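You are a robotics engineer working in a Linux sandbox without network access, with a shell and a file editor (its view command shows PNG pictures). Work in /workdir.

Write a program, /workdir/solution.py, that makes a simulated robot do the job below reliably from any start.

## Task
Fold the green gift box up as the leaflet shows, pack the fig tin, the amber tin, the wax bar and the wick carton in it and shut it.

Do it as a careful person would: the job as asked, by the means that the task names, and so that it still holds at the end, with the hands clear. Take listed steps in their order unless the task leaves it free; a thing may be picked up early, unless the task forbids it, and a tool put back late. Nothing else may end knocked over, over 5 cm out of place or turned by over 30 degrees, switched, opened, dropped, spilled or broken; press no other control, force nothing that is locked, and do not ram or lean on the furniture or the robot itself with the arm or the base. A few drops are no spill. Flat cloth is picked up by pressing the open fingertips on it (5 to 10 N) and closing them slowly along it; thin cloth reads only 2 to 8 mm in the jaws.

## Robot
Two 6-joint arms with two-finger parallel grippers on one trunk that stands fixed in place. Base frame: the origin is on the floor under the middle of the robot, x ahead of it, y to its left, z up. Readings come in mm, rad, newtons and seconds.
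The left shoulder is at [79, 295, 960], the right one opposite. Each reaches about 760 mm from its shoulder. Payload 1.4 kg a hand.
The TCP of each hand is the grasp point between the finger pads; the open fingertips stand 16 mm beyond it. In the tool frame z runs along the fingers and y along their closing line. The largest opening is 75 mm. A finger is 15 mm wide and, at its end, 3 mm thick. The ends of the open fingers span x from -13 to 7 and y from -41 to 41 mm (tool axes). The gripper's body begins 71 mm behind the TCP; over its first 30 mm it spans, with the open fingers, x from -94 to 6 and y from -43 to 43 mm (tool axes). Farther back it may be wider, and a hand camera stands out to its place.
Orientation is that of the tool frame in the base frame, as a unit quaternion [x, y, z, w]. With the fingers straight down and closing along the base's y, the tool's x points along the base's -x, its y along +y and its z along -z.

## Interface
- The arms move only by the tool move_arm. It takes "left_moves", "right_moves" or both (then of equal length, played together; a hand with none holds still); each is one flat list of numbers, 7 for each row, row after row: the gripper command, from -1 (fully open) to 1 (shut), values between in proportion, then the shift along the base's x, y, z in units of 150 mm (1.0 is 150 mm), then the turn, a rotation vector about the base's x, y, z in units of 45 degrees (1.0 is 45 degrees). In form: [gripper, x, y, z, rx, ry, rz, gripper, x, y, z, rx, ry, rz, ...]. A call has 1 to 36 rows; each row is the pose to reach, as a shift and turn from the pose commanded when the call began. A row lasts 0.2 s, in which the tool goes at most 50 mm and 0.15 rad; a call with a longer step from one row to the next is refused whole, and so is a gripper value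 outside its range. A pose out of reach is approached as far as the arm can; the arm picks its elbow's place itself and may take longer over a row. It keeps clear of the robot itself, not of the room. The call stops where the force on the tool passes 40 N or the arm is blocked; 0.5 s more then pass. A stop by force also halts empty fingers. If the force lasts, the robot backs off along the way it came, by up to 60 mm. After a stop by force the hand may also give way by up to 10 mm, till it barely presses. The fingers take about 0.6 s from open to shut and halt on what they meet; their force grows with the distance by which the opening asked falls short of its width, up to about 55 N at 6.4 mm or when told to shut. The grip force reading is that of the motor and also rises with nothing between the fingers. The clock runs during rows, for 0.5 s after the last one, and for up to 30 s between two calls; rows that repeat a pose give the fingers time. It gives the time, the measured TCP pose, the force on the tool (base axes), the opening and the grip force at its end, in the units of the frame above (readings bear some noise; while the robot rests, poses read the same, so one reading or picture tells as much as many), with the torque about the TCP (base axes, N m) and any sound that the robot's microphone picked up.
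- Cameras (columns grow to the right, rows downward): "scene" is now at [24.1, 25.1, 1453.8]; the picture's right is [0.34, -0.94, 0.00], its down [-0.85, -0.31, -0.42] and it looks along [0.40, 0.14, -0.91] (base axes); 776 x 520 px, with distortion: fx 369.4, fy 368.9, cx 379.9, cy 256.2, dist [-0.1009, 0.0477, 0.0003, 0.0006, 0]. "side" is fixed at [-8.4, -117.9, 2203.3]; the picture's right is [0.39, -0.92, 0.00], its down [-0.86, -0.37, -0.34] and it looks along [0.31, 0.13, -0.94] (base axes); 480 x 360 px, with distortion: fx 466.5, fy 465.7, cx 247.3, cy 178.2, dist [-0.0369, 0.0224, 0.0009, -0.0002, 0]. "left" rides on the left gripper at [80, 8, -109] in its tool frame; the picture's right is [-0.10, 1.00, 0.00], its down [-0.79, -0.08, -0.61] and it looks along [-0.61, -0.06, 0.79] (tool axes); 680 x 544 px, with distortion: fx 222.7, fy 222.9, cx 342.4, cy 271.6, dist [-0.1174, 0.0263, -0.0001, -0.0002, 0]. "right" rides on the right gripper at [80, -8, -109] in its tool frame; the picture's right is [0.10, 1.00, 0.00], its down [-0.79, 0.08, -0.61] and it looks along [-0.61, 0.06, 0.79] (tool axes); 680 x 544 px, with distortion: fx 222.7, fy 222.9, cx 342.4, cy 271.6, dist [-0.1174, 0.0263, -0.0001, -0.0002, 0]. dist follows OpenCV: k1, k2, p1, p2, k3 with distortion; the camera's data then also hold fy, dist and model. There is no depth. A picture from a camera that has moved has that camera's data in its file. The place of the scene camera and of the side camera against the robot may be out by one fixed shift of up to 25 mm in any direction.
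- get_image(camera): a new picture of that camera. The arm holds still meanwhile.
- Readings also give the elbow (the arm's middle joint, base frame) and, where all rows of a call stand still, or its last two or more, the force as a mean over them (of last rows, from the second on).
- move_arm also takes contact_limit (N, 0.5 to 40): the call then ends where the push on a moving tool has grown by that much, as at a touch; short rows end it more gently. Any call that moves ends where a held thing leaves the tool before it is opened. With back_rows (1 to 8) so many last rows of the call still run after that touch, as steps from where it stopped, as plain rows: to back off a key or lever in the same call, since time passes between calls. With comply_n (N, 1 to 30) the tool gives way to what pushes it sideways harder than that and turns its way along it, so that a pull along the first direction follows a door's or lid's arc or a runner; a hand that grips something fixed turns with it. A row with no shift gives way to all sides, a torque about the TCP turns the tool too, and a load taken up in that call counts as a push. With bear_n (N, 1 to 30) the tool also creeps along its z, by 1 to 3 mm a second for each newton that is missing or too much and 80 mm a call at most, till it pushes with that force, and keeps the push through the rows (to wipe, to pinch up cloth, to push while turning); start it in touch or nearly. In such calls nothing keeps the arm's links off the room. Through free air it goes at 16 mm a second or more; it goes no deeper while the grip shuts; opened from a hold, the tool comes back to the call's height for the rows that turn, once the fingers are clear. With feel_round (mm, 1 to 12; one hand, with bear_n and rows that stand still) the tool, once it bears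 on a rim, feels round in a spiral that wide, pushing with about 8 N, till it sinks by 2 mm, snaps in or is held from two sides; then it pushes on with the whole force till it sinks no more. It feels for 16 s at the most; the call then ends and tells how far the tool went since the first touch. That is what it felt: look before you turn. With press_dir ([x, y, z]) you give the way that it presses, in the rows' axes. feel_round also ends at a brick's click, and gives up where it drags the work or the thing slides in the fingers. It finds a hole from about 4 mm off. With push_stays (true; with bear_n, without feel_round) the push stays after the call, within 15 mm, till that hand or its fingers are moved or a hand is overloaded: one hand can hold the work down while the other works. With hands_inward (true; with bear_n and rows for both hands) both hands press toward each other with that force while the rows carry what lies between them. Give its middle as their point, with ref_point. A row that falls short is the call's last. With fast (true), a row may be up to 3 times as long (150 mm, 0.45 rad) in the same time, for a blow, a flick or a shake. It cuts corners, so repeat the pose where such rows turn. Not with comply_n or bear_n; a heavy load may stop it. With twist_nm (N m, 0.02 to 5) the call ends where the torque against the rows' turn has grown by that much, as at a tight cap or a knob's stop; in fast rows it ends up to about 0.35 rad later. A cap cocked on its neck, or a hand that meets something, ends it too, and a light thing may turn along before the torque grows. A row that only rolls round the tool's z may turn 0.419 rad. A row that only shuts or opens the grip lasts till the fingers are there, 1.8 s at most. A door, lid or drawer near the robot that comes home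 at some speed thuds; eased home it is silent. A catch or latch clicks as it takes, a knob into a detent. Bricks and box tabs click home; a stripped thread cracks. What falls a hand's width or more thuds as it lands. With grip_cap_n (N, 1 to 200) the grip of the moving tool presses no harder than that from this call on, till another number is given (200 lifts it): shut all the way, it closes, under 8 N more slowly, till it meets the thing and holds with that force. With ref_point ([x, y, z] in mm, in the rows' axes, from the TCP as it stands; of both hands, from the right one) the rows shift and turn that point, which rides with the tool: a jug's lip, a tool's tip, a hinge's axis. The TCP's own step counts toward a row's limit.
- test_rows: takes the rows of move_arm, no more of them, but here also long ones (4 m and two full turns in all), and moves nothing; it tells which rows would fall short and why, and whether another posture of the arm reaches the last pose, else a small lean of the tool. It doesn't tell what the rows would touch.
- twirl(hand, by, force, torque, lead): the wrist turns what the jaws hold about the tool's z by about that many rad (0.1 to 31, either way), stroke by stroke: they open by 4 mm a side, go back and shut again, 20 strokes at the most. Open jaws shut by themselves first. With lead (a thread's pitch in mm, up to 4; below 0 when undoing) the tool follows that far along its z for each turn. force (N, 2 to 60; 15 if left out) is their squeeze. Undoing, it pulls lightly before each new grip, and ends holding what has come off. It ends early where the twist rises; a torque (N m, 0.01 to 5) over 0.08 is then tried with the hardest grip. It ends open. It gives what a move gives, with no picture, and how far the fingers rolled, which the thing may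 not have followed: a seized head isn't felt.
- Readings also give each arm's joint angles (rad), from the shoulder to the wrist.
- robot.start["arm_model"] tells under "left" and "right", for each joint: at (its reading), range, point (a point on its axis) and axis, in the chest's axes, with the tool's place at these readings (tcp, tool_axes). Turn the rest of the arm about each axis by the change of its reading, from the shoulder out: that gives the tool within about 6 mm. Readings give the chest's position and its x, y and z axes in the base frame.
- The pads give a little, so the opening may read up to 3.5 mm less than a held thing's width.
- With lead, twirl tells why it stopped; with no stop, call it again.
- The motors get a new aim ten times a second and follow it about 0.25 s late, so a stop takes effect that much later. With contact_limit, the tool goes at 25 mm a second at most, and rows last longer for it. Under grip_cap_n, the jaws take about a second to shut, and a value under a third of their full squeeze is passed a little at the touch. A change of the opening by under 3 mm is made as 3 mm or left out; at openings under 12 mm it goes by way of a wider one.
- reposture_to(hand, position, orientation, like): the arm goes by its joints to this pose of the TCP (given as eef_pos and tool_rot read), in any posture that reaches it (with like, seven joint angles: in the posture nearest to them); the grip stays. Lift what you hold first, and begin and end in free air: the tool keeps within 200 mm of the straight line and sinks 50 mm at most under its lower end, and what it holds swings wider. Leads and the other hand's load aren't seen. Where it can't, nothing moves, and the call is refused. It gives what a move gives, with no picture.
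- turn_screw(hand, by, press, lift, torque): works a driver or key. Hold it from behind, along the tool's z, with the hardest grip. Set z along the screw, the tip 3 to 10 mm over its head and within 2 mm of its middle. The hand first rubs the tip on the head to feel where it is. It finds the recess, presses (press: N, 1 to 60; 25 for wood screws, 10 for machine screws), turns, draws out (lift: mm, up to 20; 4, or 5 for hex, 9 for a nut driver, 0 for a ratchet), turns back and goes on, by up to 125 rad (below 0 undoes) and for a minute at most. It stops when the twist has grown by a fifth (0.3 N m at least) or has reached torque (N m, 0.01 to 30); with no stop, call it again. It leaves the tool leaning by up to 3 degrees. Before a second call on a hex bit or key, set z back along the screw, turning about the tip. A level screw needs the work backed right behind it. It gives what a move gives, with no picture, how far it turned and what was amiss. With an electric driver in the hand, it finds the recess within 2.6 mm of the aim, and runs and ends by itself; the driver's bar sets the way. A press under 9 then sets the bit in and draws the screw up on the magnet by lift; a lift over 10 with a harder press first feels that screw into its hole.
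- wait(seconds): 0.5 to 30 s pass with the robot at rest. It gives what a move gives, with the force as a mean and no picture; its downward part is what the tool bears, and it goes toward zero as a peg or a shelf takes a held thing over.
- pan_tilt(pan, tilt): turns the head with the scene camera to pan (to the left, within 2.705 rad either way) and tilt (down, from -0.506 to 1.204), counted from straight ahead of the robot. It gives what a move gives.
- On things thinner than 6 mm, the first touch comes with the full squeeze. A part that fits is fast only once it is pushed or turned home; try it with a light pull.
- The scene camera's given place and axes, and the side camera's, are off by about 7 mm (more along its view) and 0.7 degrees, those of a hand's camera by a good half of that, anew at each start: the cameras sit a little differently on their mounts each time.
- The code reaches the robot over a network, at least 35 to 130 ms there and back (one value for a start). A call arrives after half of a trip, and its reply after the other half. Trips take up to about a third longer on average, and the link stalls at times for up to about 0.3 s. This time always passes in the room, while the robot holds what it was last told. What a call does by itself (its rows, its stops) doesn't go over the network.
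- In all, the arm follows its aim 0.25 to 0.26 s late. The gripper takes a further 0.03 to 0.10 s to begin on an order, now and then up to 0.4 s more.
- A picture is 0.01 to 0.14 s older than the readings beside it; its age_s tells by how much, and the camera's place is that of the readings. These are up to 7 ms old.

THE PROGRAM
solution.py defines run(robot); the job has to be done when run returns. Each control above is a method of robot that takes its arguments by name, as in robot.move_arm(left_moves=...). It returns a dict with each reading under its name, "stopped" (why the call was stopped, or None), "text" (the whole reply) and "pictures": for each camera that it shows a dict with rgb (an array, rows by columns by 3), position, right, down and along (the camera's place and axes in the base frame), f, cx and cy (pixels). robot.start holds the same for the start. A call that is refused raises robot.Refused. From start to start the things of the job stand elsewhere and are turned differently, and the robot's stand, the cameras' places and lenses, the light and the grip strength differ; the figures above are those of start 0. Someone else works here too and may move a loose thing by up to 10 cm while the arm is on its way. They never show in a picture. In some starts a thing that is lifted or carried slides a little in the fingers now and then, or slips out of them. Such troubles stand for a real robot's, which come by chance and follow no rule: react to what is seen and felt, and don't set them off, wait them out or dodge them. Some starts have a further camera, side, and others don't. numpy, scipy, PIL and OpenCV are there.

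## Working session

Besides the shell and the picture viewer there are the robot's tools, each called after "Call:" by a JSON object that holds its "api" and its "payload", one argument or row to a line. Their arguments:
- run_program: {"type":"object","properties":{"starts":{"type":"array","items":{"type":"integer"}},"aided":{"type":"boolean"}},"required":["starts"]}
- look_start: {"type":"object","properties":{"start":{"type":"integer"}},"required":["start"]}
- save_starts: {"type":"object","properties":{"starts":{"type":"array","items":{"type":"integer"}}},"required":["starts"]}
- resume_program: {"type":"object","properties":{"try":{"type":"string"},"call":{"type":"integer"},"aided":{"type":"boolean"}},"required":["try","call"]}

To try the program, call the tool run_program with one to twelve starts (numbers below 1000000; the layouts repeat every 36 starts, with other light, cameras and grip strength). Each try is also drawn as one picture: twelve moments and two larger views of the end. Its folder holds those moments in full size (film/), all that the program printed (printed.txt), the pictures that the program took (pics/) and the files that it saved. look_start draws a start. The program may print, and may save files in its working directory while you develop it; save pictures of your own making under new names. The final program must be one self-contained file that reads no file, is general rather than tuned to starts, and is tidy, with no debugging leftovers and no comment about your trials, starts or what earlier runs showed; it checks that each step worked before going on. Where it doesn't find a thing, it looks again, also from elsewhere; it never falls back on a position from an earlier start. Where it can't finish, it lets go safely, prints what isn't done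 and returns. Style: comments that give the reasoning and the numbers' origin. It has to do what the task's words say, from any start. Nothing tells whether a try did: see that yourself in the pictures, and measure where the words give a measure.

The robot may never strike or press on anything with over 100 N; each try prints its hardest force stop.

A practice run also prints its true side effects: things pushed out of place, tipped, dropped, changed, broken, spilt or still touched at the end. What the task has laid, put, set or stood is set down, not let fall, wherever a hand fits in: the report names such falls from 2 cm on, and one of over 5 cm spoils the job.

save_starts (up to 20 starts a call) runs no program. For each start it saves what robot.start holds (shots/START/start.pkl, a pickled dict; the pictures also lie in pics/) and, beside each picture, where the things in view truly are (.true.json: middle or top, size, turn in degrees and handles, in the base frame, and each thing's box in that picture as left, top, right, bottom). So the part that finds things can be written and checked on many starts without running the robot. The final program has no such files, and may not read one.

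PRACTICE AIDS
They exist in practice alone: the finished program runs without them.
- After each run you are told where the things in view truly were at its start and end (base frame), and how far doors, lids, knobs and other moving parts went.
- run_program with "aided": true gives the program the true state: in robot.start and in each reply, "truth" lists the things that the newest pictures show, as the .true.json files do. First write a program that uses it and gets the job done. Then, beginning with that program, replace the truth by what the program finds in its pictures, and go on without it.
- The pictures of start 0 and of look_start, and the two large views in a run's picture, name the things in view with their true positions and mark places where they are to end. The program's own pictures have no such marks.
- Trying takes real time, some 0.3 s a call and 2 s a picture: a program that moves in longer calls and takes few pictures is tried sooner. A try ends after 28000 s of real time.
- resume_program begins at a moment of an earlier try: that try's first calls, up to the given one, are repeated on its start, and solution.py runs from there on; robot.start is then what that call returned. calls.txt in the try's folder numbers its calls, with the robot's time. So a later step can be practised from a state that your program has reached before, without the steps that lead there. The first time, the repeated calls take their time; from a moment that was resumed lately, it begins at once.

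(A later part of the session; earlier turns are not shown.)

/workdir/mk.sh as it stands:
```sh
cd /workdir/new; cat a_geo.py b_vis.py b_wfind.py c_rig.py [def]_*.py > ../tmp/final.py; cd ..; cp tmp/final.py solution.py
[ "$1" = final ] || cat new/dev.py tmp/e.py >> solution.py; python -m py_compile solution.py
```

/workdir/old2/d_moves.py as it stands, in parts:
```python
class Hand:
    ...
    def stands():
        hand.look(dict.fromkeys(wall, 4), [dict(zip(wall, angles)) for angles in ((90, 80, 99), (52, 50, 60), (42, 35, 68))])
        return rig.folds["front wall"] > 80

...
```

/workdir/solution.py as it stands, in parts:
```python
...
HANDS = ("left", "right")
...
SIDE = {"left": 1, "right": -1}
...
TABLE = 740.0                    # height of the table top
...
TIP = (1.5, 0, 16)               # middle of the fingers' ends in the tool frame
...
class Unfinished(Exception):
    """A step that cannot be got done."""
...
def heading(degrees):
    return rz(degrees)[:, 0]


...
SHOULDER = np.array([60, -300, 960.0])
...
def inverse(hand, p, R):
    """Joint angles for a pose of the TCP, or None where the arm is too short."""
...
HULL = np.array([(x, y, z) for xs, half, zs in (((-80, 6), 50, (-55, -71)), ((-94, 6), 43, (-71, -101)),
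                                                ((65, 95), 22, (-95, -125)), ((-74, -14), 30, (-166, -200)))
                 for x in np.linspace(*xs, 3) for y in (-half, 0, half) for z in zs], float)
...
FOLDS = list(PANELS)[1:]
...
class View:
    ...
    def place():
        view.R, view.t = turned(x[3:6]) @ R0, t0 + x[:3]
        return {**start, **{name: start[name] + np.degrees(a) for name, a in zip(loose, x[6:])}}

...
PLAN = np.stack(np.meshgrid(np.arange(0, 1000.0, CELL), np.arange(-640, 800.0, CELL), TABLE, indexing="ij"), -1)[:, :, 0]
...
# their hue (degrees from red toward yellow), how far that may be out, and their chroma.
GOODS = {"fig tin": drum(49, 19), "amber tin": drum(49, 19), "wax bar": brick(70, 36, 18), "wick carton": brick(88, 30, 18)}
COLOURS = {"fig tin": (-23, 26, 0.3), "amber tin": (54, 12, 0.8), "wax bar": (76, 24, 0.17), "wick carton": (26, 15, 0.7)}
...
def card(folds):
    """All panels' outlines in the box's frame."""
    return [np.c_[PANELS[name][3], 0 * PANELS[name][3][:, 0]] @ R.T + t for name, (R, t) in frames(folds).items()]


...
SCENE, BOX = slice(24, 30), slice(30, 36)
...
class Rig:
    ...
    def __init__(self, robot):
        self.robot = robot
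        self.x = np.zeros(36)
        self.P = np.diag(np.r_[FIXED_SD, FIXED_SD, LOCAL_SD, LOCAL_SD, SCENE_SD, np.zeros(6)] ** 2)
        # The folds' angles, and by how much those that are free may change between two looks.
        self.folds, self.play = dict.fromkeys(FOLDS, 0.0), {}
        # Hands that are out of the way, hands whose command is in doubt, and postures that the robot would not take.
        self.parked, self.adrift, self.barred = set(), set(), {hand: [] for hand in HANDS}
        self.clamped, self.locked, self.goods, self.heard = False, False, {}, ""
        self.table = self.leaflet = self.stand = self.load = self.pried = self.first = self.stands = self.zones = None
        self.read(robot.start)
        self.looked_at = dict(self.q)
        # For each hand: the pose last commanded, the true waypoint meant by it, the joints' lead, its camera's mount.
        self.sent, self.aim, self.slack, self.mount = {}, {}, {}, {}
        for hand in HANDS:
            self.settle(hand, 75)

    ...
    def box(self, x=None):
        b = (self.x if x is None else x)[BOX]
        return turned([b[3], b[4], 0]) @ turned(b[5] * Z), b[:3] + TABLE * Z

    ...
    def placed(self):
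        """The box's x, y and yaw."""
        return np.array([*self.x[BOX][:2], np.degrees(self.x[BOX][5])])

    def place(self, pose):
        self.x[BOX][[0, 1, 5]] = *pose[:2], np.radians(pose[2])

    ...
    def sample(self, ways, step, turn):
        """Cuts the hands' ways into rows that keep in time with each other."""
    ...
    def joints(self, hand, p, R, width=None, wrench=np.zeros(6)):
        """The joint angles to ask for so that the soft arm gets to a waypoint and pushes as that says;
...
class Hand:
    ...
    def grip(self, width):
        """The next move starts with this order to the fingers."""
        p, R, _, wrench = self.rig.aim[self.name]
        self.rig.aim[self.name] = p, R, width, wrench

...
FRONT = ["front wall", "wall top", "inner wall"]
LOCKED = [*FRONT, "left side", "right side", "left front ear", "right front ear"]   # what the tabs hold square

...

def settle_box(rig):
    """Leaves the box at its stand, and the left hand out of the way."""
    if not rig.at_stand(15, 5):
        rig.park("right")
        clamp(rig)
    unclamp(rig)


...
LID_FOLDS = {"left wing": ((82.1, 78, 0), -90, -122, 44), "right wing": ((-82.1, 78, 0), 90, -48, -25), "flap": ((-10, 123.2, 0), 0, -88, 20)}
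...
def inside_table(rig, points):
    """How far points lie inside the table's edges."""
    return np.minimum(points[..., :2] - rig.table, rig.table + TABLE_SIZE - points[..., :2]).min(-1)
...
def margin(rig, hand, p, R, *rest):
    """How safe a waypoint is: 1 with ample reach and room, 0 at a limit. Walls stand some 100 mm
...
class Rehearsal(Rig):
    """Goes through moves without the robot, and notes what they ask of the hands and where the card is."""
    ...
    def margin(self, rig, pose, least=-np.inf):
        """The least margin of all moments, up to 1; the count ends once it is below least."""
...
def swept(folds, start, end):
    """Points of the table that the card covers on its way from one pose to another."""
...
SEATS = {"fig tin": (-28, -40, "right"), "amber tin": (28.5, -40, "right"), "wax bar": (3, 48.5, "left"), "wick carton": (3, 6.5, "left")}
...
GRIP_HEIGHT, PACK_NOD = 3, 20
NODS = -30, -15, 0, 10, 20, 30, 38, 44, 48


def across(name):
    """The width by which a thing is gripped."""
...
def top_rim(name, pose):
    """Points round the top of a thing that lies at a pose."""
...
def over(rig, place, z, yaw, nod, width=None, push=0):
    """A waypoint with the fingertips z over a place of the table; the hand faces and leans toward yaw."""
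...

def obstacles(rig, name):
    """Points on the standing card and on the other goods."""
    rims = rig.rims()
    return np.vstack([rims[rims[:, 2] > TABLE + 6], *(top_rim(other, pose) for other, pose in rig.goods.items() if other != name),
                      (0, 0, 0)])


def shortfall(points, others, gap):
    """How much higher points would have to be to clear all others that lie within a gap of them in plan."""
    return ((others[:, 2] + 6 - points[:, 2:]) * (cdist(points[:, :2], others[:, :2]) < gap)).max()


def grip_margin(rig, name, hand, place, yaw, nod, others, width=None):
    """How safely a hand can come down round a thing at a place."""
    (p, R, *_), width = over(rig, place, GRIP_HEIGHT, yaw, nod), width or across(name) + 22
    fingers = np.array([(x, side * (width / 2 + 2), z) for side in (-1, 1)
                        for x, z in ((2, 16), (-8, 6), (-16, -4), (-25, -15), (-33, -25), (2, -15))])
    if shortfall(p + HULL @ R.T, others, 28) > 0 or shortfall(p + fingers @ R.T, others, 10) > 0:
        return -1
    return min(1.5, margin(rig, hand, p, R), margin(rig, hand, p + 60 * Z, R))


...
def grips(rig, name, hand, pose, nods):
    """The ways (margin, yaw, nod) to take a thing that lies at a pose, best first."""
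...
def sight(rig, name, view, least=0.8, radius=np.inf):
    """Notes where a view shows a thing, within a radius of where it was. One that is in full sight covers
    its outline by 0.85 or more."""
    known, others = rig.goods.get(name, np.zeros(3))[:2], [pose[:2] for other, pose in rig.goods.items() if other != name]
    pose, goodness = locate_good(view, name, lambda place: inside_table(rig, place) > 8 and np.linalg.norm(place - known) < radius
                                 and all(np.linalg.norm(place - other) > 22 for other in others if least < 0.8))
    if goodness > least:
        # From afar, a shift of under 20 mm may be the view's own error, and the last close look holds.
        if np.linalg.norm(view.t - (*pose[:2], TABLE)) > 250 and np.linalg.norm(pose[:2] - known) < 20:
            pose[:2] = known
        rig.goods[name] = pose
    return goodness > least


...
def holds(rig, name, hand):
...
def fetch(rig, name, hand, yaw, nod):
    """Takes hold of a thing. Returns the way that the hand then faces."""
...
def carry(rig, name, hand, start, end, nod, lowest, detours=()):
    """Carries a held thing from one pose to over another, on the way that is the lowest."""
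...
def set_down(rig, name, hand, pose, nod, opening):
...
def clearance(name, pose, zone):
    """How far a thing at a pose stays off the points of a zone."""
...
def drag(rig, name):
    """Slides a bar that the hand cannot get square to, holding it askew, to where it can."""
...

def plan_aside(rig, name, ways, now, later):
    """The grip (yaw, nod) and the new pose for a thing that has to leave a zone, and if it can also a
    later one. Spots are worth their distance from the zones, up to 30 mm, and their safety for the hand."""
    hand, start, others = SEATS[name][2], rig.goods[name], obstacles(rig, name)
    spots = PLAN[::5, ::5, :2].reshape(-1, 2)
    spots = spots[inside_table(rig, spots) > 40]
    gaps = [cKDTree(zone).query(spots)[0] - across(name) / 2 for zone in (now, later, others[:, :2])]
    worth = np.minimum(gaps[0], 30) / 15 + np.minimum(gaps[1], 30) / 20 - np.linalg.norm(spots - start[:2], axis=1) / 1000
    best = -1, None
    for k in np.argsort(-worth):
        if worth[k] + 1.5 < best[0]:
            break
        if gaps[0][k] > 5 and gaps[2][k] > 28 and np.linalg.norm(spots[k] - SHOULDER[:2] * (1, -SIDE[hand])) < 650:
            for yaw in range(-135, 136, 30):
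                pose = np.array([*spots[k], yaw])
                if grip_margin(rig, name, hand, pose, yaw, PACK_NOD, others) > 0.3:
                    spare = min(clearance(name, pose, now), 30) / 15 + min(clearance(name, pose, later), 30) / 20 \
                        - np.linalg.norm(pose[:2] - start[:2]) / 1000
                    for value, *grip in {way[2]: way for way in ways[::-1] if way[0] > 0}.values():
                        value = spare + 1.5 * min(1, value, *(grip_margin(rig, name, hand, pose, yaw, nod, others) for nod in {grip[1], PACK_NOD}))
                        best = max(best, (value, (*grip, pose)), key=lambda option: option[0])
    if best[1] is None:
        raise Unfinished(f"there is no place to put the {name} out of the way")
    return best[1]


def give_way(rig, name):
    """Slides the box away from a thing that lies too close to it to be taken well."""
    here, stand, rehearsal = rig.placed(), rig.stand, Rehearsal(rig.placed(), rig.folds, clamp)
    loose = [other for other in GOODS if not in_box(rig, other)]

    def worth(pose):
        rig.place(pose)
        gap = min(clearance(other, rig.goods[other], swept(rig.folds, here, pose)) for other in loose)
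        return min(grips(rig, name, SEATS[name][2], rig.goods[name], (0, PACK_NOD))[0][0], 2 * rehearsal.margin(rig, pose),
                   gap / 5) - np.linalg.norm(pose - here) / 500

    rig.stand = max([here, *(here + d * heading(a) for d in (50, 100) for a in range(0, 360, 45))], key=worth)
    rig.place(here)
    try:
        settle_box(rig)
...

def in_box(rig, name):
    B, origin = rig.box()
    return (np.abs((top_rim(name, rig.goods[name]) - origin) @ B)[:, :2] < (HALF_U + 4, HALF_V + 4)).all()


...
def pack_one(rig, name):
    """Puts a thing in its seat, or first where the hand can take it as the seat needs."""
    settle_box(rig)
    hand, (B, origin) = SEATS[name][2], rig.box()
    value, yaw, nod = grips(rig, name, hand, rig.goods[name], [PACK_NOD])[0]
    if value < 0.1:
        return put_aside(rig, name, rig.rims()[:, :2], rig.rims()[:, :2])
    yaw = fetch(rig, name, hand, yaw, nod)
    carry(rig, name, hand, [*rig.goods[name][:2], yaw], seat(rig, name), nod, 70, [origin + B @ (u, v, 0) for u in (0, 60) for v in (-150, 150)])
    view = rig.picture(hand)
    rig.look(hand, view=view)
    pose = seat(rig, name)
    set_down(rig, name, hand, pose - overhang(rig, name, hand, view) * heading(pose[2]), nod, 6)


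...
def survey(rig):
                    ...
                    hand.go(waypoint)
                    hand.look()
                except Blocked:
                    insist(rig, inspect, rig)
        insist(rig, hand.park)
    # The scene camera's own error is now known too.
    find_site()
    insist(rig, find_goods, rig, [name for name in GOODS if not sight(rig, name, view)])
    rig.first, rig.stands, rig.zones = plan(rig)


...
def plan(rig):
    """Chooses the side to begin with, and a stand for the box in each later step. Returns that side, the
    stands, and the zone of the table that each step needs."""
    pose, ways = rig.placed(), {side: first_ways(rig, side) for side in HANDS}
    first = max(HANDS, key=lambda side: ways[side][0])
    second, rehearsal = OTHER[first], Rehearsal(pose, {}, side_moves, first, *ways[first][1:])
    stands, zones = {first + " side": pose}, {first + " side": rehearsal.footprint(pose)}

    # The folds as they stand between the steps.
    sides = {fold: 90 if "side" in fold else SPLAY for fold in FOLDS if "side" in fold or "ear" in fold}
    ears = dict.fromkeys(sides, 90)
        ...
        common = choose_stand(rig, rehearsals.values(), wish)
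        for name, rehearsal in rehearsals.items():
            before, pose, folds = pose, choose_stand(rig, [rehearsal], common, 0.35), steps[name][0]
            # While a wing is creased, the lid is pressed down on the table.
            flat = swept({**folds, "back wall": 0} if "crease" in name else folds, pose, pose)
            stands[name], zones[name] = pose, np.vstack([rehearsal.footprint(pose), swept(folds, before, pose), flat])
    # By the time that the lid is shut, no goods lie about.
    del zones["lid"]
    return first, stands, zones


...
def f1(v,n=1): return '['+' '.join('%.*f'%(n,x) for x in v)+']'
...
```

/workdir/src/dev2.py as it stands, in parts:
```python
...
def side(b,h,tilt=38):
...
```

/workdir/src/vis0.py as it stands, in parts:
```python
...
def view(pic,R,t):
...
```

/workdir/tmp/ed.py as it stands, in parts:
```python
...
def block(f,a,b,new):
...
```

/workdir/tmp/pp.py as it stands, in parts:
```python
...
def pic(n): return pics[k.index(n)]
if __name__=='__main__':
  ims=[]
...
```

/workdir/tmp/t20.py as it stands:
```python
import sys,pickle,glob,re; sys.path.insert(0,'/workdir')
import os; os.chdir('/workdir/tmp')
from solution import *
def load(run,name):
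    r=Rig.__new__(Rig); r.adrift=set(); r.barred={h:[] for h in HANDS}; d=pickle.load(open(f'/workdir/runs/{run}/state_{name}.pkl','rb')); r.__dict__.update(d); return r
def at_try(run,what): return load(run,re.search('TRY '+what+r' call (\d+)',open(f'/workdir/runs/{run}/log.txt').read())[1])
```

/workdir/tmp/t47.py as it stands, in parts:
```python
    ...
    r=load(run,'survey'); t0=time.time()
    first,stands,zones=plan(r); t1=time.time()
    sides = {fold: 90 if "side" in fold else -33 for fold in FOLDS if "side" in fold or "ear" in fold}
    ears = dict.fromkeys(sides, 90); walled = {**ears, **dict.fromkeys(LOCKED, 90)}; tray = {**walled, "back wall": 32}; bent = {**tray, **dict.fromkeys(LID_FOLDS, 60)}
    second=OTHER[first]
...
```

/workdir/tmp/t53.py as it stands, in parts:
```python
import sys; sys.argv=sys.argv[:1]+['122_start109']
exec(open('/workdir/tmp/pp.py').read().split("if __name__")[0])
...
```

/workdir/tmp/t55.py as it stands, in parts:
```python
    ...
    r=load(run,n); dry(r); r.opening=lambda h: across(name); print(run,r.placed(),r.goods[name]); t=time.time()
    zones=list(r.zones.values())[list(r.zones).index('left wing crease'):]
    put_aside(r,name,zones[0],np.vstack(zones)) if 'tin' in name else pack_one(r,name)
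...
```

```bash
cd /workdir && grep -E "^(39[7-9]|400) " runs/123_start73/calls.txt | cut -c1-100; ./U 123_start73 "TRY put the amber tin aside 0 call 277" "TRY put the amber tin aside 1" 150 | head -30; grep -E "^TRY put|sight.*tin" runs/123_start73/log.txt | head -12 | cut -c1-100; cd tmp; cat > t54.py <<'EOF'
from t20 import *
import solution
r=load('123_start73','277'); name='amber tin'; r.clamped=False
print(r.table,r.placed(),r.goods, r.x[BOX][2])
r.q={h:inverse(h,*r.aim[h][:2]) for h in HANDS}
zones=list(r.zones.values())[list(r.zones).index('left wing crease'):]
ways=grips(r,name,'right',r.goods[name],NODS); print(ways[:6])
yaw,nod,pose=plan_aside(r,name,ways,zones[0],np.vstack(zones)); print(yaw,nod,pose)
r.aim['right']=over(r,r.goods[name],3,yaw,nod,0)
def mv(ways,**k):
    for w in ways['right']: print('way',w[0])
    for row in r.sample(ways,25,.12)['right'][::2]:
        q=r.joints('right',*row); print(row[0],q is not None and f1(q,2),round(margin(r,'right',*row),2))
r.move=mv
carry(r,name,'right',[*r.goods[name][:2],yaw],pose,nod,25)
import matplotlib
EOF
python t54.py 2>&1 | cut -c1-200
```

```text
397 783.7 s move_arm
398 787.9 s move_arm
399 791.8 s move_arm
400 793.6 s move_arm
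TRY put the amber tin aside 0 call 277
278  l [-62 -0 22] is [-64 0 21] F [-2 -4 1] w24.1 g0  
279  l [-106 0 80] is [-107 3 80] F [1 3 0] w24.1 g0  
280  l [-204 -7 162] is [-207 -6 160] F [1 -1 -2] w24.1 g0  bw=20
281  r [283 1 55] is [282 -4 52] F [-1 1 2] w71.3 g0  
   sight 282 amber tin 0.98 [377 -265 55] off [-13 -4] z 749.0 tilt 0
283  r [286 -3 12] is [287 -6 10] F [0 -3 3] w71.3 g0  
284  r [286 -3 3] is [286 -9 1] F [-1 -4 2] w71.3 g0  
285  r [286 -3 3] is [287 -9 2] F [-0 0 1] w47.9 g15  
LIMIT right -9.0
285  r [-119 12 114] is [287 -9 2] F [-0 0 1] w47.9 g15  
BLOCKED the right arm is too short
286  r [286 -3 122] is [288 -4 117] F [0 0 -2] w47.9 g16  
287  r [286 -3 14] is [288 -6 10] F [-0 1 1] w47.9 g14  
288  r [286 -3 3] is [289 -7 8] F [-1 -3 4] w47.9 g14  
289  r [286 -3 4] is [289 -6 6] F [-0 -2 2] w63.7 g0  
290  r [286 -3 70] is [288 -7 66] F [0 0 -2] w63.7 g0  
291  r [286 -3 70] is [289 -6 67] F [0 3 -2] w74.9 g0  
292  r [245 -20 162] is [245 -24 159] F [1 2 0] w74.9 g0  
   sight 293 amber tin 0.95 [380 -267 38] off [-9 -1] z 749.0 tilt 0
  => put the amber tin aside False | rw=58 rbe=89 f=55 bw=20 rs=92 lw=59 lbe=91 rfe=90 ls=90 fw=89 wt=88 iw=91 lfe=90
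TRY put the amber tin aside 1 call 293
   sight 22 fig tin 0.95 [378 -134 172] off [-9 -2] z 749.0 tilt 0
   sight 22 amber tin 0.93 [642 -99 180] off [-8 -8] z 749.0 tilt 0
TRY put the wick carton aside 0 call 22
TRY put the fig tin aside 0 call 58
   sight 60 fig tin 0.95 [377 -129 -3] off [-11 3] z 749.0 tilt 0
   sight 69 fig tin 0.93 [594 -259 -0] off [-15 -11] z 749.0 tilt 0
TRY put the amber tin aside 0 call 69
   sight 71 amber tin 0.96 [640 -98 -4] off [-10 -8] z 749.0 tilt 0
   sight 80 amber tin 0.97 [380 -262 118] off [-14 1] z 749.0 tilt 0
TRY put the amber tin aside 0 call 277
   sight 282 amber tin 0.98 [377 -265 55] off [-13 -4] z 749.0 tilt 0
   sight 293 amber tin 0.95 [380 -267 38] off [-9 -1] z 749.0 tilt 0
[336 -316] [371 20 -88] {'fig tin': array([594, -259, -0]), 'amber tin': array([380, -262, 118]), 'wax bar': array([606, 434, 21]), 'wick carton': array([463, 401, 15])} 0.06429362665396482
[(np.float64(0.33431426464993863), -40, -30), (np.float64(0.23620725039783125), -60, -15), (np.float64(0.22988027047646076), -120, -15), (np.float64(0.2148210721184006), -80, -15), (np.float64(0.21288
-40 -30 [380 140 15]
way [387 -268 808]
way [387 -268 867]
way [389 142 867]
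[387 -268 774] [-0.06 1.01 1.37 1.19 1.29 0.52] 0.51
[387 -268 808] [-0.06 0.94 1.36 1.28 1.29 0.52] 0.98
[387 -268 847] [-0.06 0.87 1.32 1.39 1.29 0.52] 0.98
[387 -244 867] [0.01 0.84 1.27 1.45 1.29 0.53] 0.59
[387 -196 867] [0.15 0.88 1.20 1.47 1.28 0.55] 0.42
[387 -147 867] [0.28 0.96 1.06 1.53 1.27 0.57] 0.02
[388 -99 867] [0.40 1.08 0.82 1.64 1.27 0.58] -0.72
[388 -51 867] False -60
[388 -2 867] False -60
[388 46 867] False -60
[389 94 867] False -60
[389 142 867] False -60
Traceback (most recent call last):
  File "/workdir/tmp/t54.py", line 16, in <module>
    import matplotlib
ModuleNotFoundError: No module named 'matplotlib'
```

```bash
cd /workdir && cat > tmp/e1.py <<'EOF'
import sys; sys.path.insert(0,'tmp'); from ed import *
sub('f_steps','''        # From afar, a shift of under 20 mm may be the view's own error, and the last close look holds.
        if np.linalg.norm(view.t - (*pose[:2], TABLE)) > 250 and np.linalg.norm(pose[:2] - known) < 20:
''','''        # From afar, a view may be out by a tenth of its distance, and the last close look holds.
        distance = np.linalg.norm(view.t - (*pose[:2], TABLE))
        if distance > 250 and np.linalg.norm(pose[:2] - known) < min(distance / 10, 50):
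''')
block('f_steps','def plan_aside(rig','def in_box','''def plan_aside(rig, name, ways, now, later):
    """The grip (yaw, nod) and the new pose for a thing that has to leave a zone, and if it can also a later
    one. Spots are worth their distance from the zones, up to 30 mm, and their safety for the hand, both
    now and when the thing is fetched to be packed. Each hand keeps to its own side."""
    hand, start, others = SEATS[name][2], rig.goods[name], obstacles(rig, name)
    spots, packing = PLAN[::5, ::5, :2].reshape(-1, 2), obstacles(rig, name, rig.tray)
    spots = spots[(inside_table(rig, spots) > 40) & (SIDE[hand] * spots[:, 1] > -40)
                  & (np.linalg.norm(spots - SHOULDER[:2] * (1, -SIDE[hand]), axis=1) < 650)]
    gaps = [cKDTree(zone).query(spots)[0] - across(name) / 2 for zone in (now, later, others[:, :2])]
    worth = np.minimum(gaps[0], 30) / 15 + np.minimum(gaps[1], 30) / 20 - np.linalg.norm(spots - start[:2], axis=1) / 1000
    best = -np.inf, None
    for k in np.argsort(-worth):
        if worth[k] + 1.5 < best[0]:
            break
        for yaw in range(-135, 136, 30) if gaps[0][k] > 5 and gaps[2][k] > 28 else ():
            pose = np.array([*spots[k], yaw])
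            again = grip_margin(rig, name, hand, pose, yaw, PACK_NOD, packing)
            if again > 0.3 or again == TOUCHING:
                spare = min(clearance(name, pose, now), 30) / 15 + min(clearance(name, pose, later), 30) / 20 \\
                    - np.linalg.norm(pose[:2] - start[:2]) / 1000
                for value, *grip in {way[2]: way for way in ways[::-1] if way[0] > 0}.values():
                    if spare + 1.5 * min(1, value, again) > best[0]:
                        value = min(value, grip_margin(rig, name, hand, pose, yaw, grip[1], others))
                        if value > 0:
                            best = max(best, (spare + 1.5 * min(1, value, again), (*grip, pose)), key=lambda option: option[0])
    if best[1] is None:
        raise Unfinished(f"there is no place to put the {name} out of the way")
    return best[1]


def give_way(rig, name, nods, *moves):
    """Slides the box away from a thing that lies too close to it to be taken with these leans, to where
    the given moves can be made. Where that does not help, the box stays."""
    here, stand, loose = rig.placed(), rig.stand, [other for other in GOODS if not in_box(rig, other)]
    rehearsals = [Rehearsal(here, rig.folds, move) for move in (clamp, *moves)]

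    def worth(pose):
        rig.place(pose)
        gap = min(clearance(other, rig.goods[other], swept(rig.folds, here, pose)) for other in loose)
        value = min(grips(rig, name, SEATS[name][2], rig.goods[name], nods)[0][0], gap / 5,
                    *(2 * rehearsal.margin(rig, pose) for rehearsal in rehearsals))
        rig.place(here)
        return value - np.linalg.norm(pose - here) / 500

    if grips(rig, name, SEATS[name][2], rig.goods[name], nods)[0][0] < 0.3:
        pose = max((here + d * heading(a) for d in (50, 100) for a in range(0, 360, 45)), key=worth)
        try:
            rig.stand = pose if worth(pose) > 0.2 else here
            settle_box(rig)
        finally:
            rig.stand = stand


def put_aside(rig, name, now, later):
    if rig.locked:
        give_way(rig, name, (0, PACK_NOD, 38))
    hand = SEATS[name][2]
    ways = grips(rig, name, hand, rig.goods[name], NODS)
    if ways[0][0] <= 0:
        return drag(rig, name)
    yaw, nod, pose = plan_aside(rig, name, ways, now, later)
    yaw = fetch(rig, name, hand, yaw, nod)
    carry(rig, name, hand, [*rig.goods[name][:2], yaw], pose, nod, 25)
    set_down(rig, name, hand, pose, nod, 16)


''')
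block('f_steps','def obstacles(rig, name):','def shortfall','''def obstacles(rig, name, rims=None):
    """Points on the other goods and on the standing card, whose rims are as now if not given."""
    rims = rig.rims() if rims is None else rims
    return np.vstack([rims[rims[:, 2] > TABLE + 6], *(top_rim(other, pose) for other, pose in rig.goods.items() if other != name),
                      (0, 0, 0)])


''')
sub('f_steps','''    if shortfall(p + HULL @ R.T, others, 28) > 0 or shortfall(p + fingers @ R.T, others, 10) > 0:
        return -1
    return min(1.5, margin(rig, hand, p, R), margin(rig, hand, p + 60 * Z, R))''','''    value = min(1.5, margin(rig, hand, p, R), margin(rig, hand, p + 60 * Z, R))
    if value > 0 and max(shortfall(p + HULL @ R.T, others, 28), shortfall(p + fingers @ R.T, others, 10)) > 0:
        return TOUCHING
    return value''')
sub('f_steps','''NODS = -30, -15, 0, 10, 20, 30, 38, 44, 48
''','''NODS = -30, -15, 0, 10, 20, 30, 38, 44, 48
TOUCHING = -1                    # the margin of a grip that is within reach, but would touch something
''')
sub('f_steps','''    settle_box(rig)
    hand, (B, origin) = SEATS[name][2], rig.box()
''','''    settle_box(rig)
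    give_way(rig, name, [PACK_NOD], seat_moves)
    hand, (B, origin) = SEATS[name][2], rig.box()
''')
sub('f_steps','return put_aside(rig, name, rig.rims()[:, :2], rig.rims()[:, :2])','return put_aside(rig, name, rig.tray[:, :2], rig.tray[:, :2])')
sub('f_steps','rig.first, rig.stands, rig.zones = plan(rig)','rig.first, rig.stands, rig.zones, rig.tray = plan(rig)')
sub('f_steps','''Returns that side, the
    stands, and the zone of the table that each step needs."""''','''Returns that side, the
    stands, the zone of the table that each step needs, and the card's rims as they will be for packing."""''')
sub('f_steps','    return first, stands, zones\n','    return first, stands, zones, Rehearsal(stands["goods"], bent, seat_moves).card[0]\n')
sub('c_rig','self.first = self.stands = self.zones = None','self.first = self.stands = self.zones = self.tray = None')
EOF
python tmp/e1.py && sh mk.sh && python tmp/names.py | grep -v "unused local"; cd tmp; sed -i 's/first,stands,zones=plan(r)/first,stands,zones,_=plan(r)/' t47.py; cat > t55.py <<'EOF'
from t20 import *
import solution as S, time
def dry(r):
    r.parked=set(HANDS); r.clamped=False; r.q={h:inverse(h,*r.aim[h][:2]) for h in HANDS}
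    def mv(ways,**k):
        for h,way in ways.items():
            r.parked-={h}
            rows=r.sample({h:way},25,.12)[h]
            w=rows[-1]; m=min(margin(r,h,*x) for x in rows); r.aim[h]=w
            if m<.3: print('  ',h,w[0]+w[1]@TIP,w[2],'%.1f'%m)
    r.move=mv; r.pose=lambda h,x=None: r.aim[h][:2]; r.over_table=lambda *a: None; r.look=lambda *a,**k: None; r.picture=lambda *a: None
    if not hasattr(r,'tray') or r.tray is None:
        bent={**dict.fromkeys(FOLDS,90),'back wall':32,'lid':0,**dict.fromkeys(LID_FOLDS,60)}; r.tray=Rehearsal(r.stands['goods'],bent,seat_moves).card[0]
S.sight=lambda *a: True; S.holds=lambda *a: True; S.overhang=lambda *a: 4
if __name__=='__main__':
 for run,n,name,pack in (('122_start109','313','amber tin',0),('123_start73','277','amber tin',0),('123_start73','381','amber tin',1),('123_start73','69','amber tin',0),('123_start105','355','wick carton',1),('122_start73','464','wax bar',1)):
    r=load(run,n); dry(r); r.opening=lambda h: across(name); print(run,r.placed(),r.goods[name]); t=time.time()
    if name=='wax bar': r.goods[name]=np.array([617,444,21.])
    zones=list(r.zones.values())[list(r.zones).index('left wing crease' if r.locked else 'left side'):]
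    put_aside(r,name,zones[0],np.vstack(zones)) if not pack else pack_one(r,name)
    print('%.0fs'%(time.time()-t),r.placed(),r.goods[name],in_box(r,name))
EOF
python t55.py; cd ..; grep -E "^TRY pack the wick|sight.*wick" runs/123_start105/log.txt | cut -c1-100
```

```text
unused globals ['run']
stored never loaded set()
methods unused {'__init__'}
loaded never stored {'fits'}
122_start109 [385 -1 -89] [469 -243 165]
1s [385 99 -89] [500 -260 15] False
123_start73 [371 20 -88] [380 -262 118]
1s [407 56 -88] [600 -180 45] False
123_start73 [417 22 -71] [581 -120 13]
0s [417 -78 -71] [389 -122 109] True
123_start73 [511 133 -179] [642 -99 180]
1s [511 133 -179] [400 -260 -75] False
123_start105 [307 80 -83] [267 339 44]
0s [307 80 -83] [260 340 -75] False
122_start73 [417 19 -77] [606 436 22]
0s [417 19 -77] [600 440 15] False
   sight 22 wick carton 0.95 [199 342 84] off [-9 -6] z 749.0 tilt 0
TRY pack the wick carton 0 call 344
   sight 346 wick carton 0.98 [199 348 83] off [-13 0] z 749.0 tilt 0
   sight 346 wick carton 0.98 [199 348 83] off [-13 0] z 749.0 tilt 0
   sight 352 wick carton 0.98 [264 346 44] off [-11 3] z 749.0 tilt 0
   sight 355 wick carton 0.94 [267 339 44] off [-7 -4] z 749.0 tilt 0
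TRY pack the wick carton 1 call 355
   sight 357 wick carton 0.97 [264 346 44] off [-10 3] z 749.0 tilt 0
   sight 357 wick carton 0.97 [264 346 44] off [-10 3] z 749.0 tilt 0
   sight 366 wick carton 0.97 [261 340 104] off [-8 0] z 749.0 tilt 0
   sight 369 wick carton 0.96 [262 334 103] off [-6 -5] z 749.0 tilt 0
TRY pack the wick carton 2 call 369
   sight 371 wick carton 0.96 [260 342 104] off [-8 3] z 749.0 tilt 0
   sight 371 wick carton 0.96 [260 342 104] off [-8 3] z 749.0 tilt 0
   sight 381 wick carton 0.87 [318 65 98] off [2 -18] z 751.0 tilt 0
```

```bash
cd /workdir; ls; cat mk.sh; wc -l new/*; sh mk.sh; python tmp/names.py | grep -v "unused local"; cat R; cat U
```

```text
D
F
L
R
S
T
U
__pycache__
mk.sh
new
old1
old2
old3
pics
runs
shots
solution.py
src
start0
tmp
cd /workdir/new; cat a_geo.py b_vis.py b_wfind.py c_rig.py [def]_*.py > ../tmp/final.py; cd ..; cp tmp/final.py solution.py
[ "$1" = final ] || cat new/dev.py tmp/e.py >> solution.py; python -m py_compile solution.py
   264 new/a_geo.py
   234 new/b_vis.py
   177 new/b_wfind.py
   361 new/c_rig.py
   492 new/d_moves.py
   131 new/dev.py
   121 new/e_plan.py
   692 new/f_steps.py
  2472 total
unused globals ['run']
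stored never loaded set()
methods unused {'__init__'}
loaded never stored {'fits'}
#!/bin/sh
# R run : short report of a batch
for d in runs/${1}_*; do echo "== $d $(grep -E '^END' $d/log.txt | cut -c1-110)"; grep -E "^(TRY.* [1-9] call|BLOCKED)" $d/log.txt | cut -c1-70 | awk '{printf "%s; ",$0} END{if(NR)print ""}' | cut -c1-${2:-420}; grep -oE "the [a-z ]+ leant on[^']*" $d/log.txt | sort | uniq -c | head -3; grep FINAL $d/log.txt | sed 's/[lr][fb]e=[0-9]* //g; s/[lr]s=[0-9]* //g' | cut -c1-170; done
#!/bin/sh
# U run from to [width]
awk "/$2/,/$3/" runs/$1*/log.txt | sed "s/ w0.0 g[34].//; s/^ \. //; s/\['stops so far[^']*'\]//" | grep -v "left the tool" | cut -c1-${4:-125}
```

Call:
{"api": "run_program", "payload": {
  "starts": [145,181,67,70,71,141,74,75,76,77,78,79],
  "aided": true
}}

```text
start 145: the program ran to its end; ended at 893 s after 464 calls; force stops 0; side effects: none; picture: runs/124_start145/film.png
truly, at the start (base frame, mm): green gift box middle [501.0, 145.0, 741.0], turned 93.0 degrees; fig tin middle [377.0, -121.0, 749.0], turned 73.0 degrees; green gift box inside top [499.0, 145.0, 742.0], turned 93.0 degrees; amber tin middle [640.0, -79.0, 749.0], turned 173.0 degrees; wax bar middle [594.0, 451.0, 749.0], turned 24.0 degrees; wick carton middle [465.0, 368.0, 749.0], turned -61.0 degrees; slat thirty of the second blind middle [262.0, 755.0, 944.0], turned to 0.0 degrees (shut -45.0, open 35.0); slat twenty-nine of the second blind middle [262.0, 755.0, 989.0], turned to 0.0 degrees (shut -45.0, open 35.0); slat thirty-one of the second blind middle [262.0, 755.0, 899.0], turned to 0.0 degrees (shut -45.0, open 35.0); slat twenty-eight of the second blind middle [262.0, 755.0, 1035.0], turned to 0.0 degrees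 (shut -45.0, open 35.0); slat thirty-two of the second blind middle [262.0, 755.0, 854.0], turned to 0.0 degrees (shut -45.0, open 35.0); slat twenty-seven of the second blind middle [262.0, 755.0, 1080.0], turned to 0.0 degrees (shut -45.0, open 35.0); slat thirty-three of the second blind middle [262.0, 755.0, 809.0], turned to 0.0 degrees (shut -45.0, open 35.0); green gift box left lid wing middle [327.0, 36.0, 741.0], turned to 0.0 degrees (shut 90.0, open 0.0); slat twenty-six of the second blind middle [262.0, 755.0, 1125.0], turned to 0.0 degrees (shut -45.0, open 35.0); slat thirty-four of the second blind middle [262.0, 755.0, 763.0], turned to 0.0 degrees (shut -45.0, open 35.0)
truly, at the end (base frame, mm): green gift box middle [365.0, 65.0, 741.0], turned -160.0 degrees; fig tin middle [317.0, 73.0, 752.0], turned 176.0 degrees; green gift box inside top [366.0, 63.0, 742.0], turned -160.0 degrees; amber tin middle [333.0, 23.0, 752.0], turned -61.0 degrees; wax bar middle [408.0, 84.0, 751.0], turned -70.0 degrees; wick carton middle [369.0, 68.0, 751.0], turned -69.0 degrees; green gift box wall top middle [343.0, 124.0, 790.0], turned to 86.1 degrees (shut 90.0, open 0.0); green gift box left front ear middle [397.0, 144.0, 766.0], turned to 89.6 degrees (shut 90.0, open 0.0); green gift box front wall middle [342.0, 126.0, 766.0], turned to 89.4 degrees (shut 90.0, open 0.0); green gift box inner wall middle [344.0, 121.0, 766.0], turned to 93.0 degrees (shut 90.0, open 0.0); green gift box lid flap middle [346.0, 117.0, 763.0], turned to 85.9 degrees (shut 90.0, open 0.0); green gift box right front ear middle [290.0, 104.0, 766.0], turned to 89.6 degrees (shut 90.0, open 0.0); green gift box lid middle [367.0, 60.0, 787.0], turned to 94.1 degrees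 (shut 90.0, open 0.0); green gift box left side middle [446.0, 95.0, 766.0], turned to 89.6 degrees (shut 90.0, open 0.0); green gift box left lid wing middle [442.0, 90.0, 768.0], turned to 95.3 degrees (shut 90.0, open 0.0); green gift box right back ear middle [331.0, -15.0, 766.0], turned to 89.5 degrees (shut 90.0, open 0.0)
truly, parts that move: slat thirty of the second blind turns from -45 (shut) to 35 (open) degrees: 0 at the start, 0 to 0 on the way, 0 at the end; slat twenty-nine of the second blind turns from -45 (shut) to 35 (open) degrees: 0 at the start, 0 to 0 on the way, 0 at the end; slat thirty-one of the second blind turns from -45 (shut) to 35 (open) degrees: 0 at the start, 0 to 0 on the way, 0 at the end; slat twenty-eight of the second blind turns from -45 (shut) to 35 (open) degrees: 0 at the start, 0 to 0 on the way, 0 at the end; slat thirty-two of the second blind turns from -45 (shut) to 35 (open) degrees: 0 at the start, 0 to 0 on the way, 0 at the end; slat twenty-seven of the second blind turns from -45 (shut) to 35 (open) degrees: 0 at the start, 0 to 0 on the way, 0 at the end; slat thirty-three of the second blind turns from -45 (shut) to 35 (open) degrees: 0 at the start, 0 to 0 on the way, 0 at the end; green gift box left lid wing turns from 90 (shut) to 0 (open) degrees: 0 at the start, 0 to 172 on the way, 95.3 at the end
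pack the wax bar: the wax bar has to be taken in another way

start 181: the program ran to its end; ended at 812 s after 424 calls; force stops 5, the hardest at 40 N; side effects: none; picture: runs/124_start181/film.png
truly, at the start (base frame, mm): green gift box middle [501.0, 145.0, 741.0], turned 93.0 degrees; fig tin middle [377.0, -121.0, 749.0], turned 73.0 degrees; green gift box inside top [499.0, 145.0, 742.0], turned 93.0 degrees; amber tin middle [640.0, -79.0, 749.0], turned 173.0 degrees; wax bar middle [594.0, 451.0, 749.0], turned 24.0 degrees; wick carton middle [465.0, 368.0, 749.0], turned -61.0 degrees; slat thirty of the second blind middle [262.0, 755.0, 944.0], turned to 0.0 degrees (shut -45.0, open 35.0); slat twenty-nine of the second blind middle [262.0, 755.0, 989.0], turned to 0.0 degrees (shut -45.0, open 35.0); slat thirty-one of the second blind middle [262.0, 755.0, 899.0], turned to 0.0 degrees (shut -45.0, open 35.0); slat twenty-eight of the second blind middle [262.0, 755.0, 1035.0], turned to 0.0 degrees (shut -45.0, open 35.0); slat thirty-two of the second blind middle [262.0, 755.0, 854.0], turned to 0.0 degrees (shut -45.0, open 35.0); slat twenty-seven of the second blind middle [262.0, 755.0, 1080.0], turned to 0.0 degrees (shut -45.0, open 35.0); slat thirty-three of the second blind middle [262.0, 755.0, 809.0], turned to 0.0 degrees (shut -45.0, open 35.0); slat twenty-six of the second blind middle [262.0, 755.0, 1125.0], turned to 0.0 degrees (shut -45.0, open 35.0); slat thirty-four of the second blind middle [262.0, 755.0, 763.0], turned to 0.0 degrees (shut -45.0, open 35.0); green gift box left lid wing middle [327.0, 36.0, 741.0], turned to 0.0 degrees (shut 90.0, open 0.0)
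truly, at the end (base frame, mm): green gift box middle [387.0, 21.0, 741.0], turned -172.0 degrees; fig tin middle [603.0, -241.0, 749.0], turned 89.0 degrees; green gift box inside top [388.0, 20.0, 742.0], turned -172.0 degrees; amber tin middle [603.0, -163.0, 749.0], turned 172.0 degrees; wax bar middle [594.0, 451.0, 749.0], turned 24.0 degrees; wick carton middle [465.0, 368.0, 749.0], turned -61.0 degrees; green gift box lid flap middle [421.0, -207.0, 821.0], turned to 55.0 degrees (shut 90.0, open 0.0); green gift box right lid wing middle [324.0, -155.0, 797.0], turned to 70.4 degrees (shut 90.0, open 0.0); green gift box lid middle [412.0, -145.0, 780.0], turned to -0.5 degrees (shut 90.0, open 0.0); green gift box left lid wing middle [491.0, -130.0, 798.0], turned to 95.4 degrees (shut 90.0, open 0.0); green gift box wall top middle [378.0, 84.0, 790.0], turned to 87.6 degrees (shut 90.0, open 0.0); green gift box front wall middle [378.0, 87.0, 766.0], turned to 89.4 degrees (shut 90.0, open 0.0); green gift box inner wall middle [379.0, 80.0, 766.0], turned to 91.6 degrees (shut 90.0, open 0.0); green gift box right front ear middle [322.0, 75.0, 765.0], turned to 89.6 degrees (shut 90.0, open 0.0); green gift box back wall middle [400.0, -66.0, 750.0], turned to 20.9 degrees (shut 90.0, open 0.0); green gift box right back ear middle [338.0, -49.0, 765.0], turned to 89.5 degrees (shut 90.0, open 0.0)
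truly, parts that move: slat thirty of the second blind turns from -45 (shut) to 35 (open) degrees: 0 at the start, 0 to 0 on the way, 0 at the end; slat twenty-nine of the second blind turns from -45 (shut) to 35 (open) degrees: 0 at the start, 0 to 0 on the way, 0 at the end; slat thirty-one of the second blind turns from -45 (shut) to 35 (open) degrees: 0 at the start, 0 to 0 on the way, 0 at the end; slat twenty-eight of the second blind turns from -45 (shut) to 35 (open) degrees: 0 at the start, 0 to 0 on the way, 0 at the end; slat thirty-two of the second blind turns from -45 (shut) to 35 (open) degrees: 0 at the start, 0 to 0 on the way, 0 at the end; slat twenty-seven of the second blind turns from -45 (shut) to 35 (open) degrees: 0 at the start, 0 to 0 on the way, 0 at the end; slat thirty-three of the second blind turns from -45 (shut) to 35 (open) degrees: 0 at the start, 0 to 0 on the way, 0 at the end; slat twenty-six of the second blind turns from -45 (shut) to 35 (open) degrees: 0 at the start, 0 to 0 on the way, 0 at the end
crease the right wing: stopped in row 3 (right hand): the force on the tool passed its limit at 40 N (the readings are from after the stop); the commanded pose is now the measured one
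crease the right wing: stopped in row 3 (right hand): the force on the tool passed its limit at 40 N (the readings are from after the stop); the commanded pose is now the measured one
crease the right wing: stopped in row 3 (right hand): the force on the tool passed its limit at 40 N (the readings are from after the stop); the commanded pose is now the measured one
crease the right wing: stopped in row 3 (right hand): the force on the tool passed its limit at 40 N (the readings are from after the stop); the commanded pose is now the measured one
crease the right wing: stopped in row 3 (right hand): the force on the tool passed its limit at 40 N (the readings are from after the stop); the commanded pose is now the measured one

start 67: the program ran to its end; ended at 137 s after 70 calls; force stops 0; side effects: none; picture: runs/124_start67/film.png
truly, at the start (base frame, mm): green gift box middle [276.0, 95.0, 741.0], turned -95.0 degrees; fig tin middle [503.0, -169.0, 749.0], turned 94.0 degrees; green gift box inside top [278.0, 95.0, 742.0], turned -95.0 degrees; amber tin middle [329.0, -137.0, 749.0], turned -133.0 degrees; wax bar middle [335.0, 291.0, 749.0], turned -157.0 degrees; wick carton middle [389.0, 442.0, 749.0], turned 21.0 degrees; green gift box right side middle [266.0, -15.0, 741.0], turned to 0.0 degrees (shut 90.0, open 0.0); green gift box right back ear middle [355.0, -23.0, 741.0], turned to 0.0 degrees (shut 90.0, open 0.0); green gift box right front ear middle [175.0, -7.0, 741.0], turned to -0.0 degrees (shut 90.0, open 0.0); green gift box left side middle [286.0, 205.0, 741.0], turned to 0.0 degrees (shut 90.0, open 0.0); green gift box left back ear middle [375.0, 197.0, 741.0], turned to 0.0 degrees (shut 90.0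, open 0.0); green gift box left front ear middle [194.0, 213.0, 741.0], turned to -0.0 degrees (shut 90.0, open 0.0); green gift box back wall middle [366.0, 87.0, 741.0], turned to -0.0 degrees (shut 90.0, open 0.0); green gift box front wall middle [186.0, 103.0, 741.0], turned to -0.0 degrees (shut 90.0, open 0.0); green gift box right lid wing middle [445.0, -22.0, 741.0], turned to 0.0 degrees (shut 90.0, open 0.0); green gift box wall top middle [159.0, 105.0, 741.0], turned to -0.0 degrees (shut 90.0, open 0.0)
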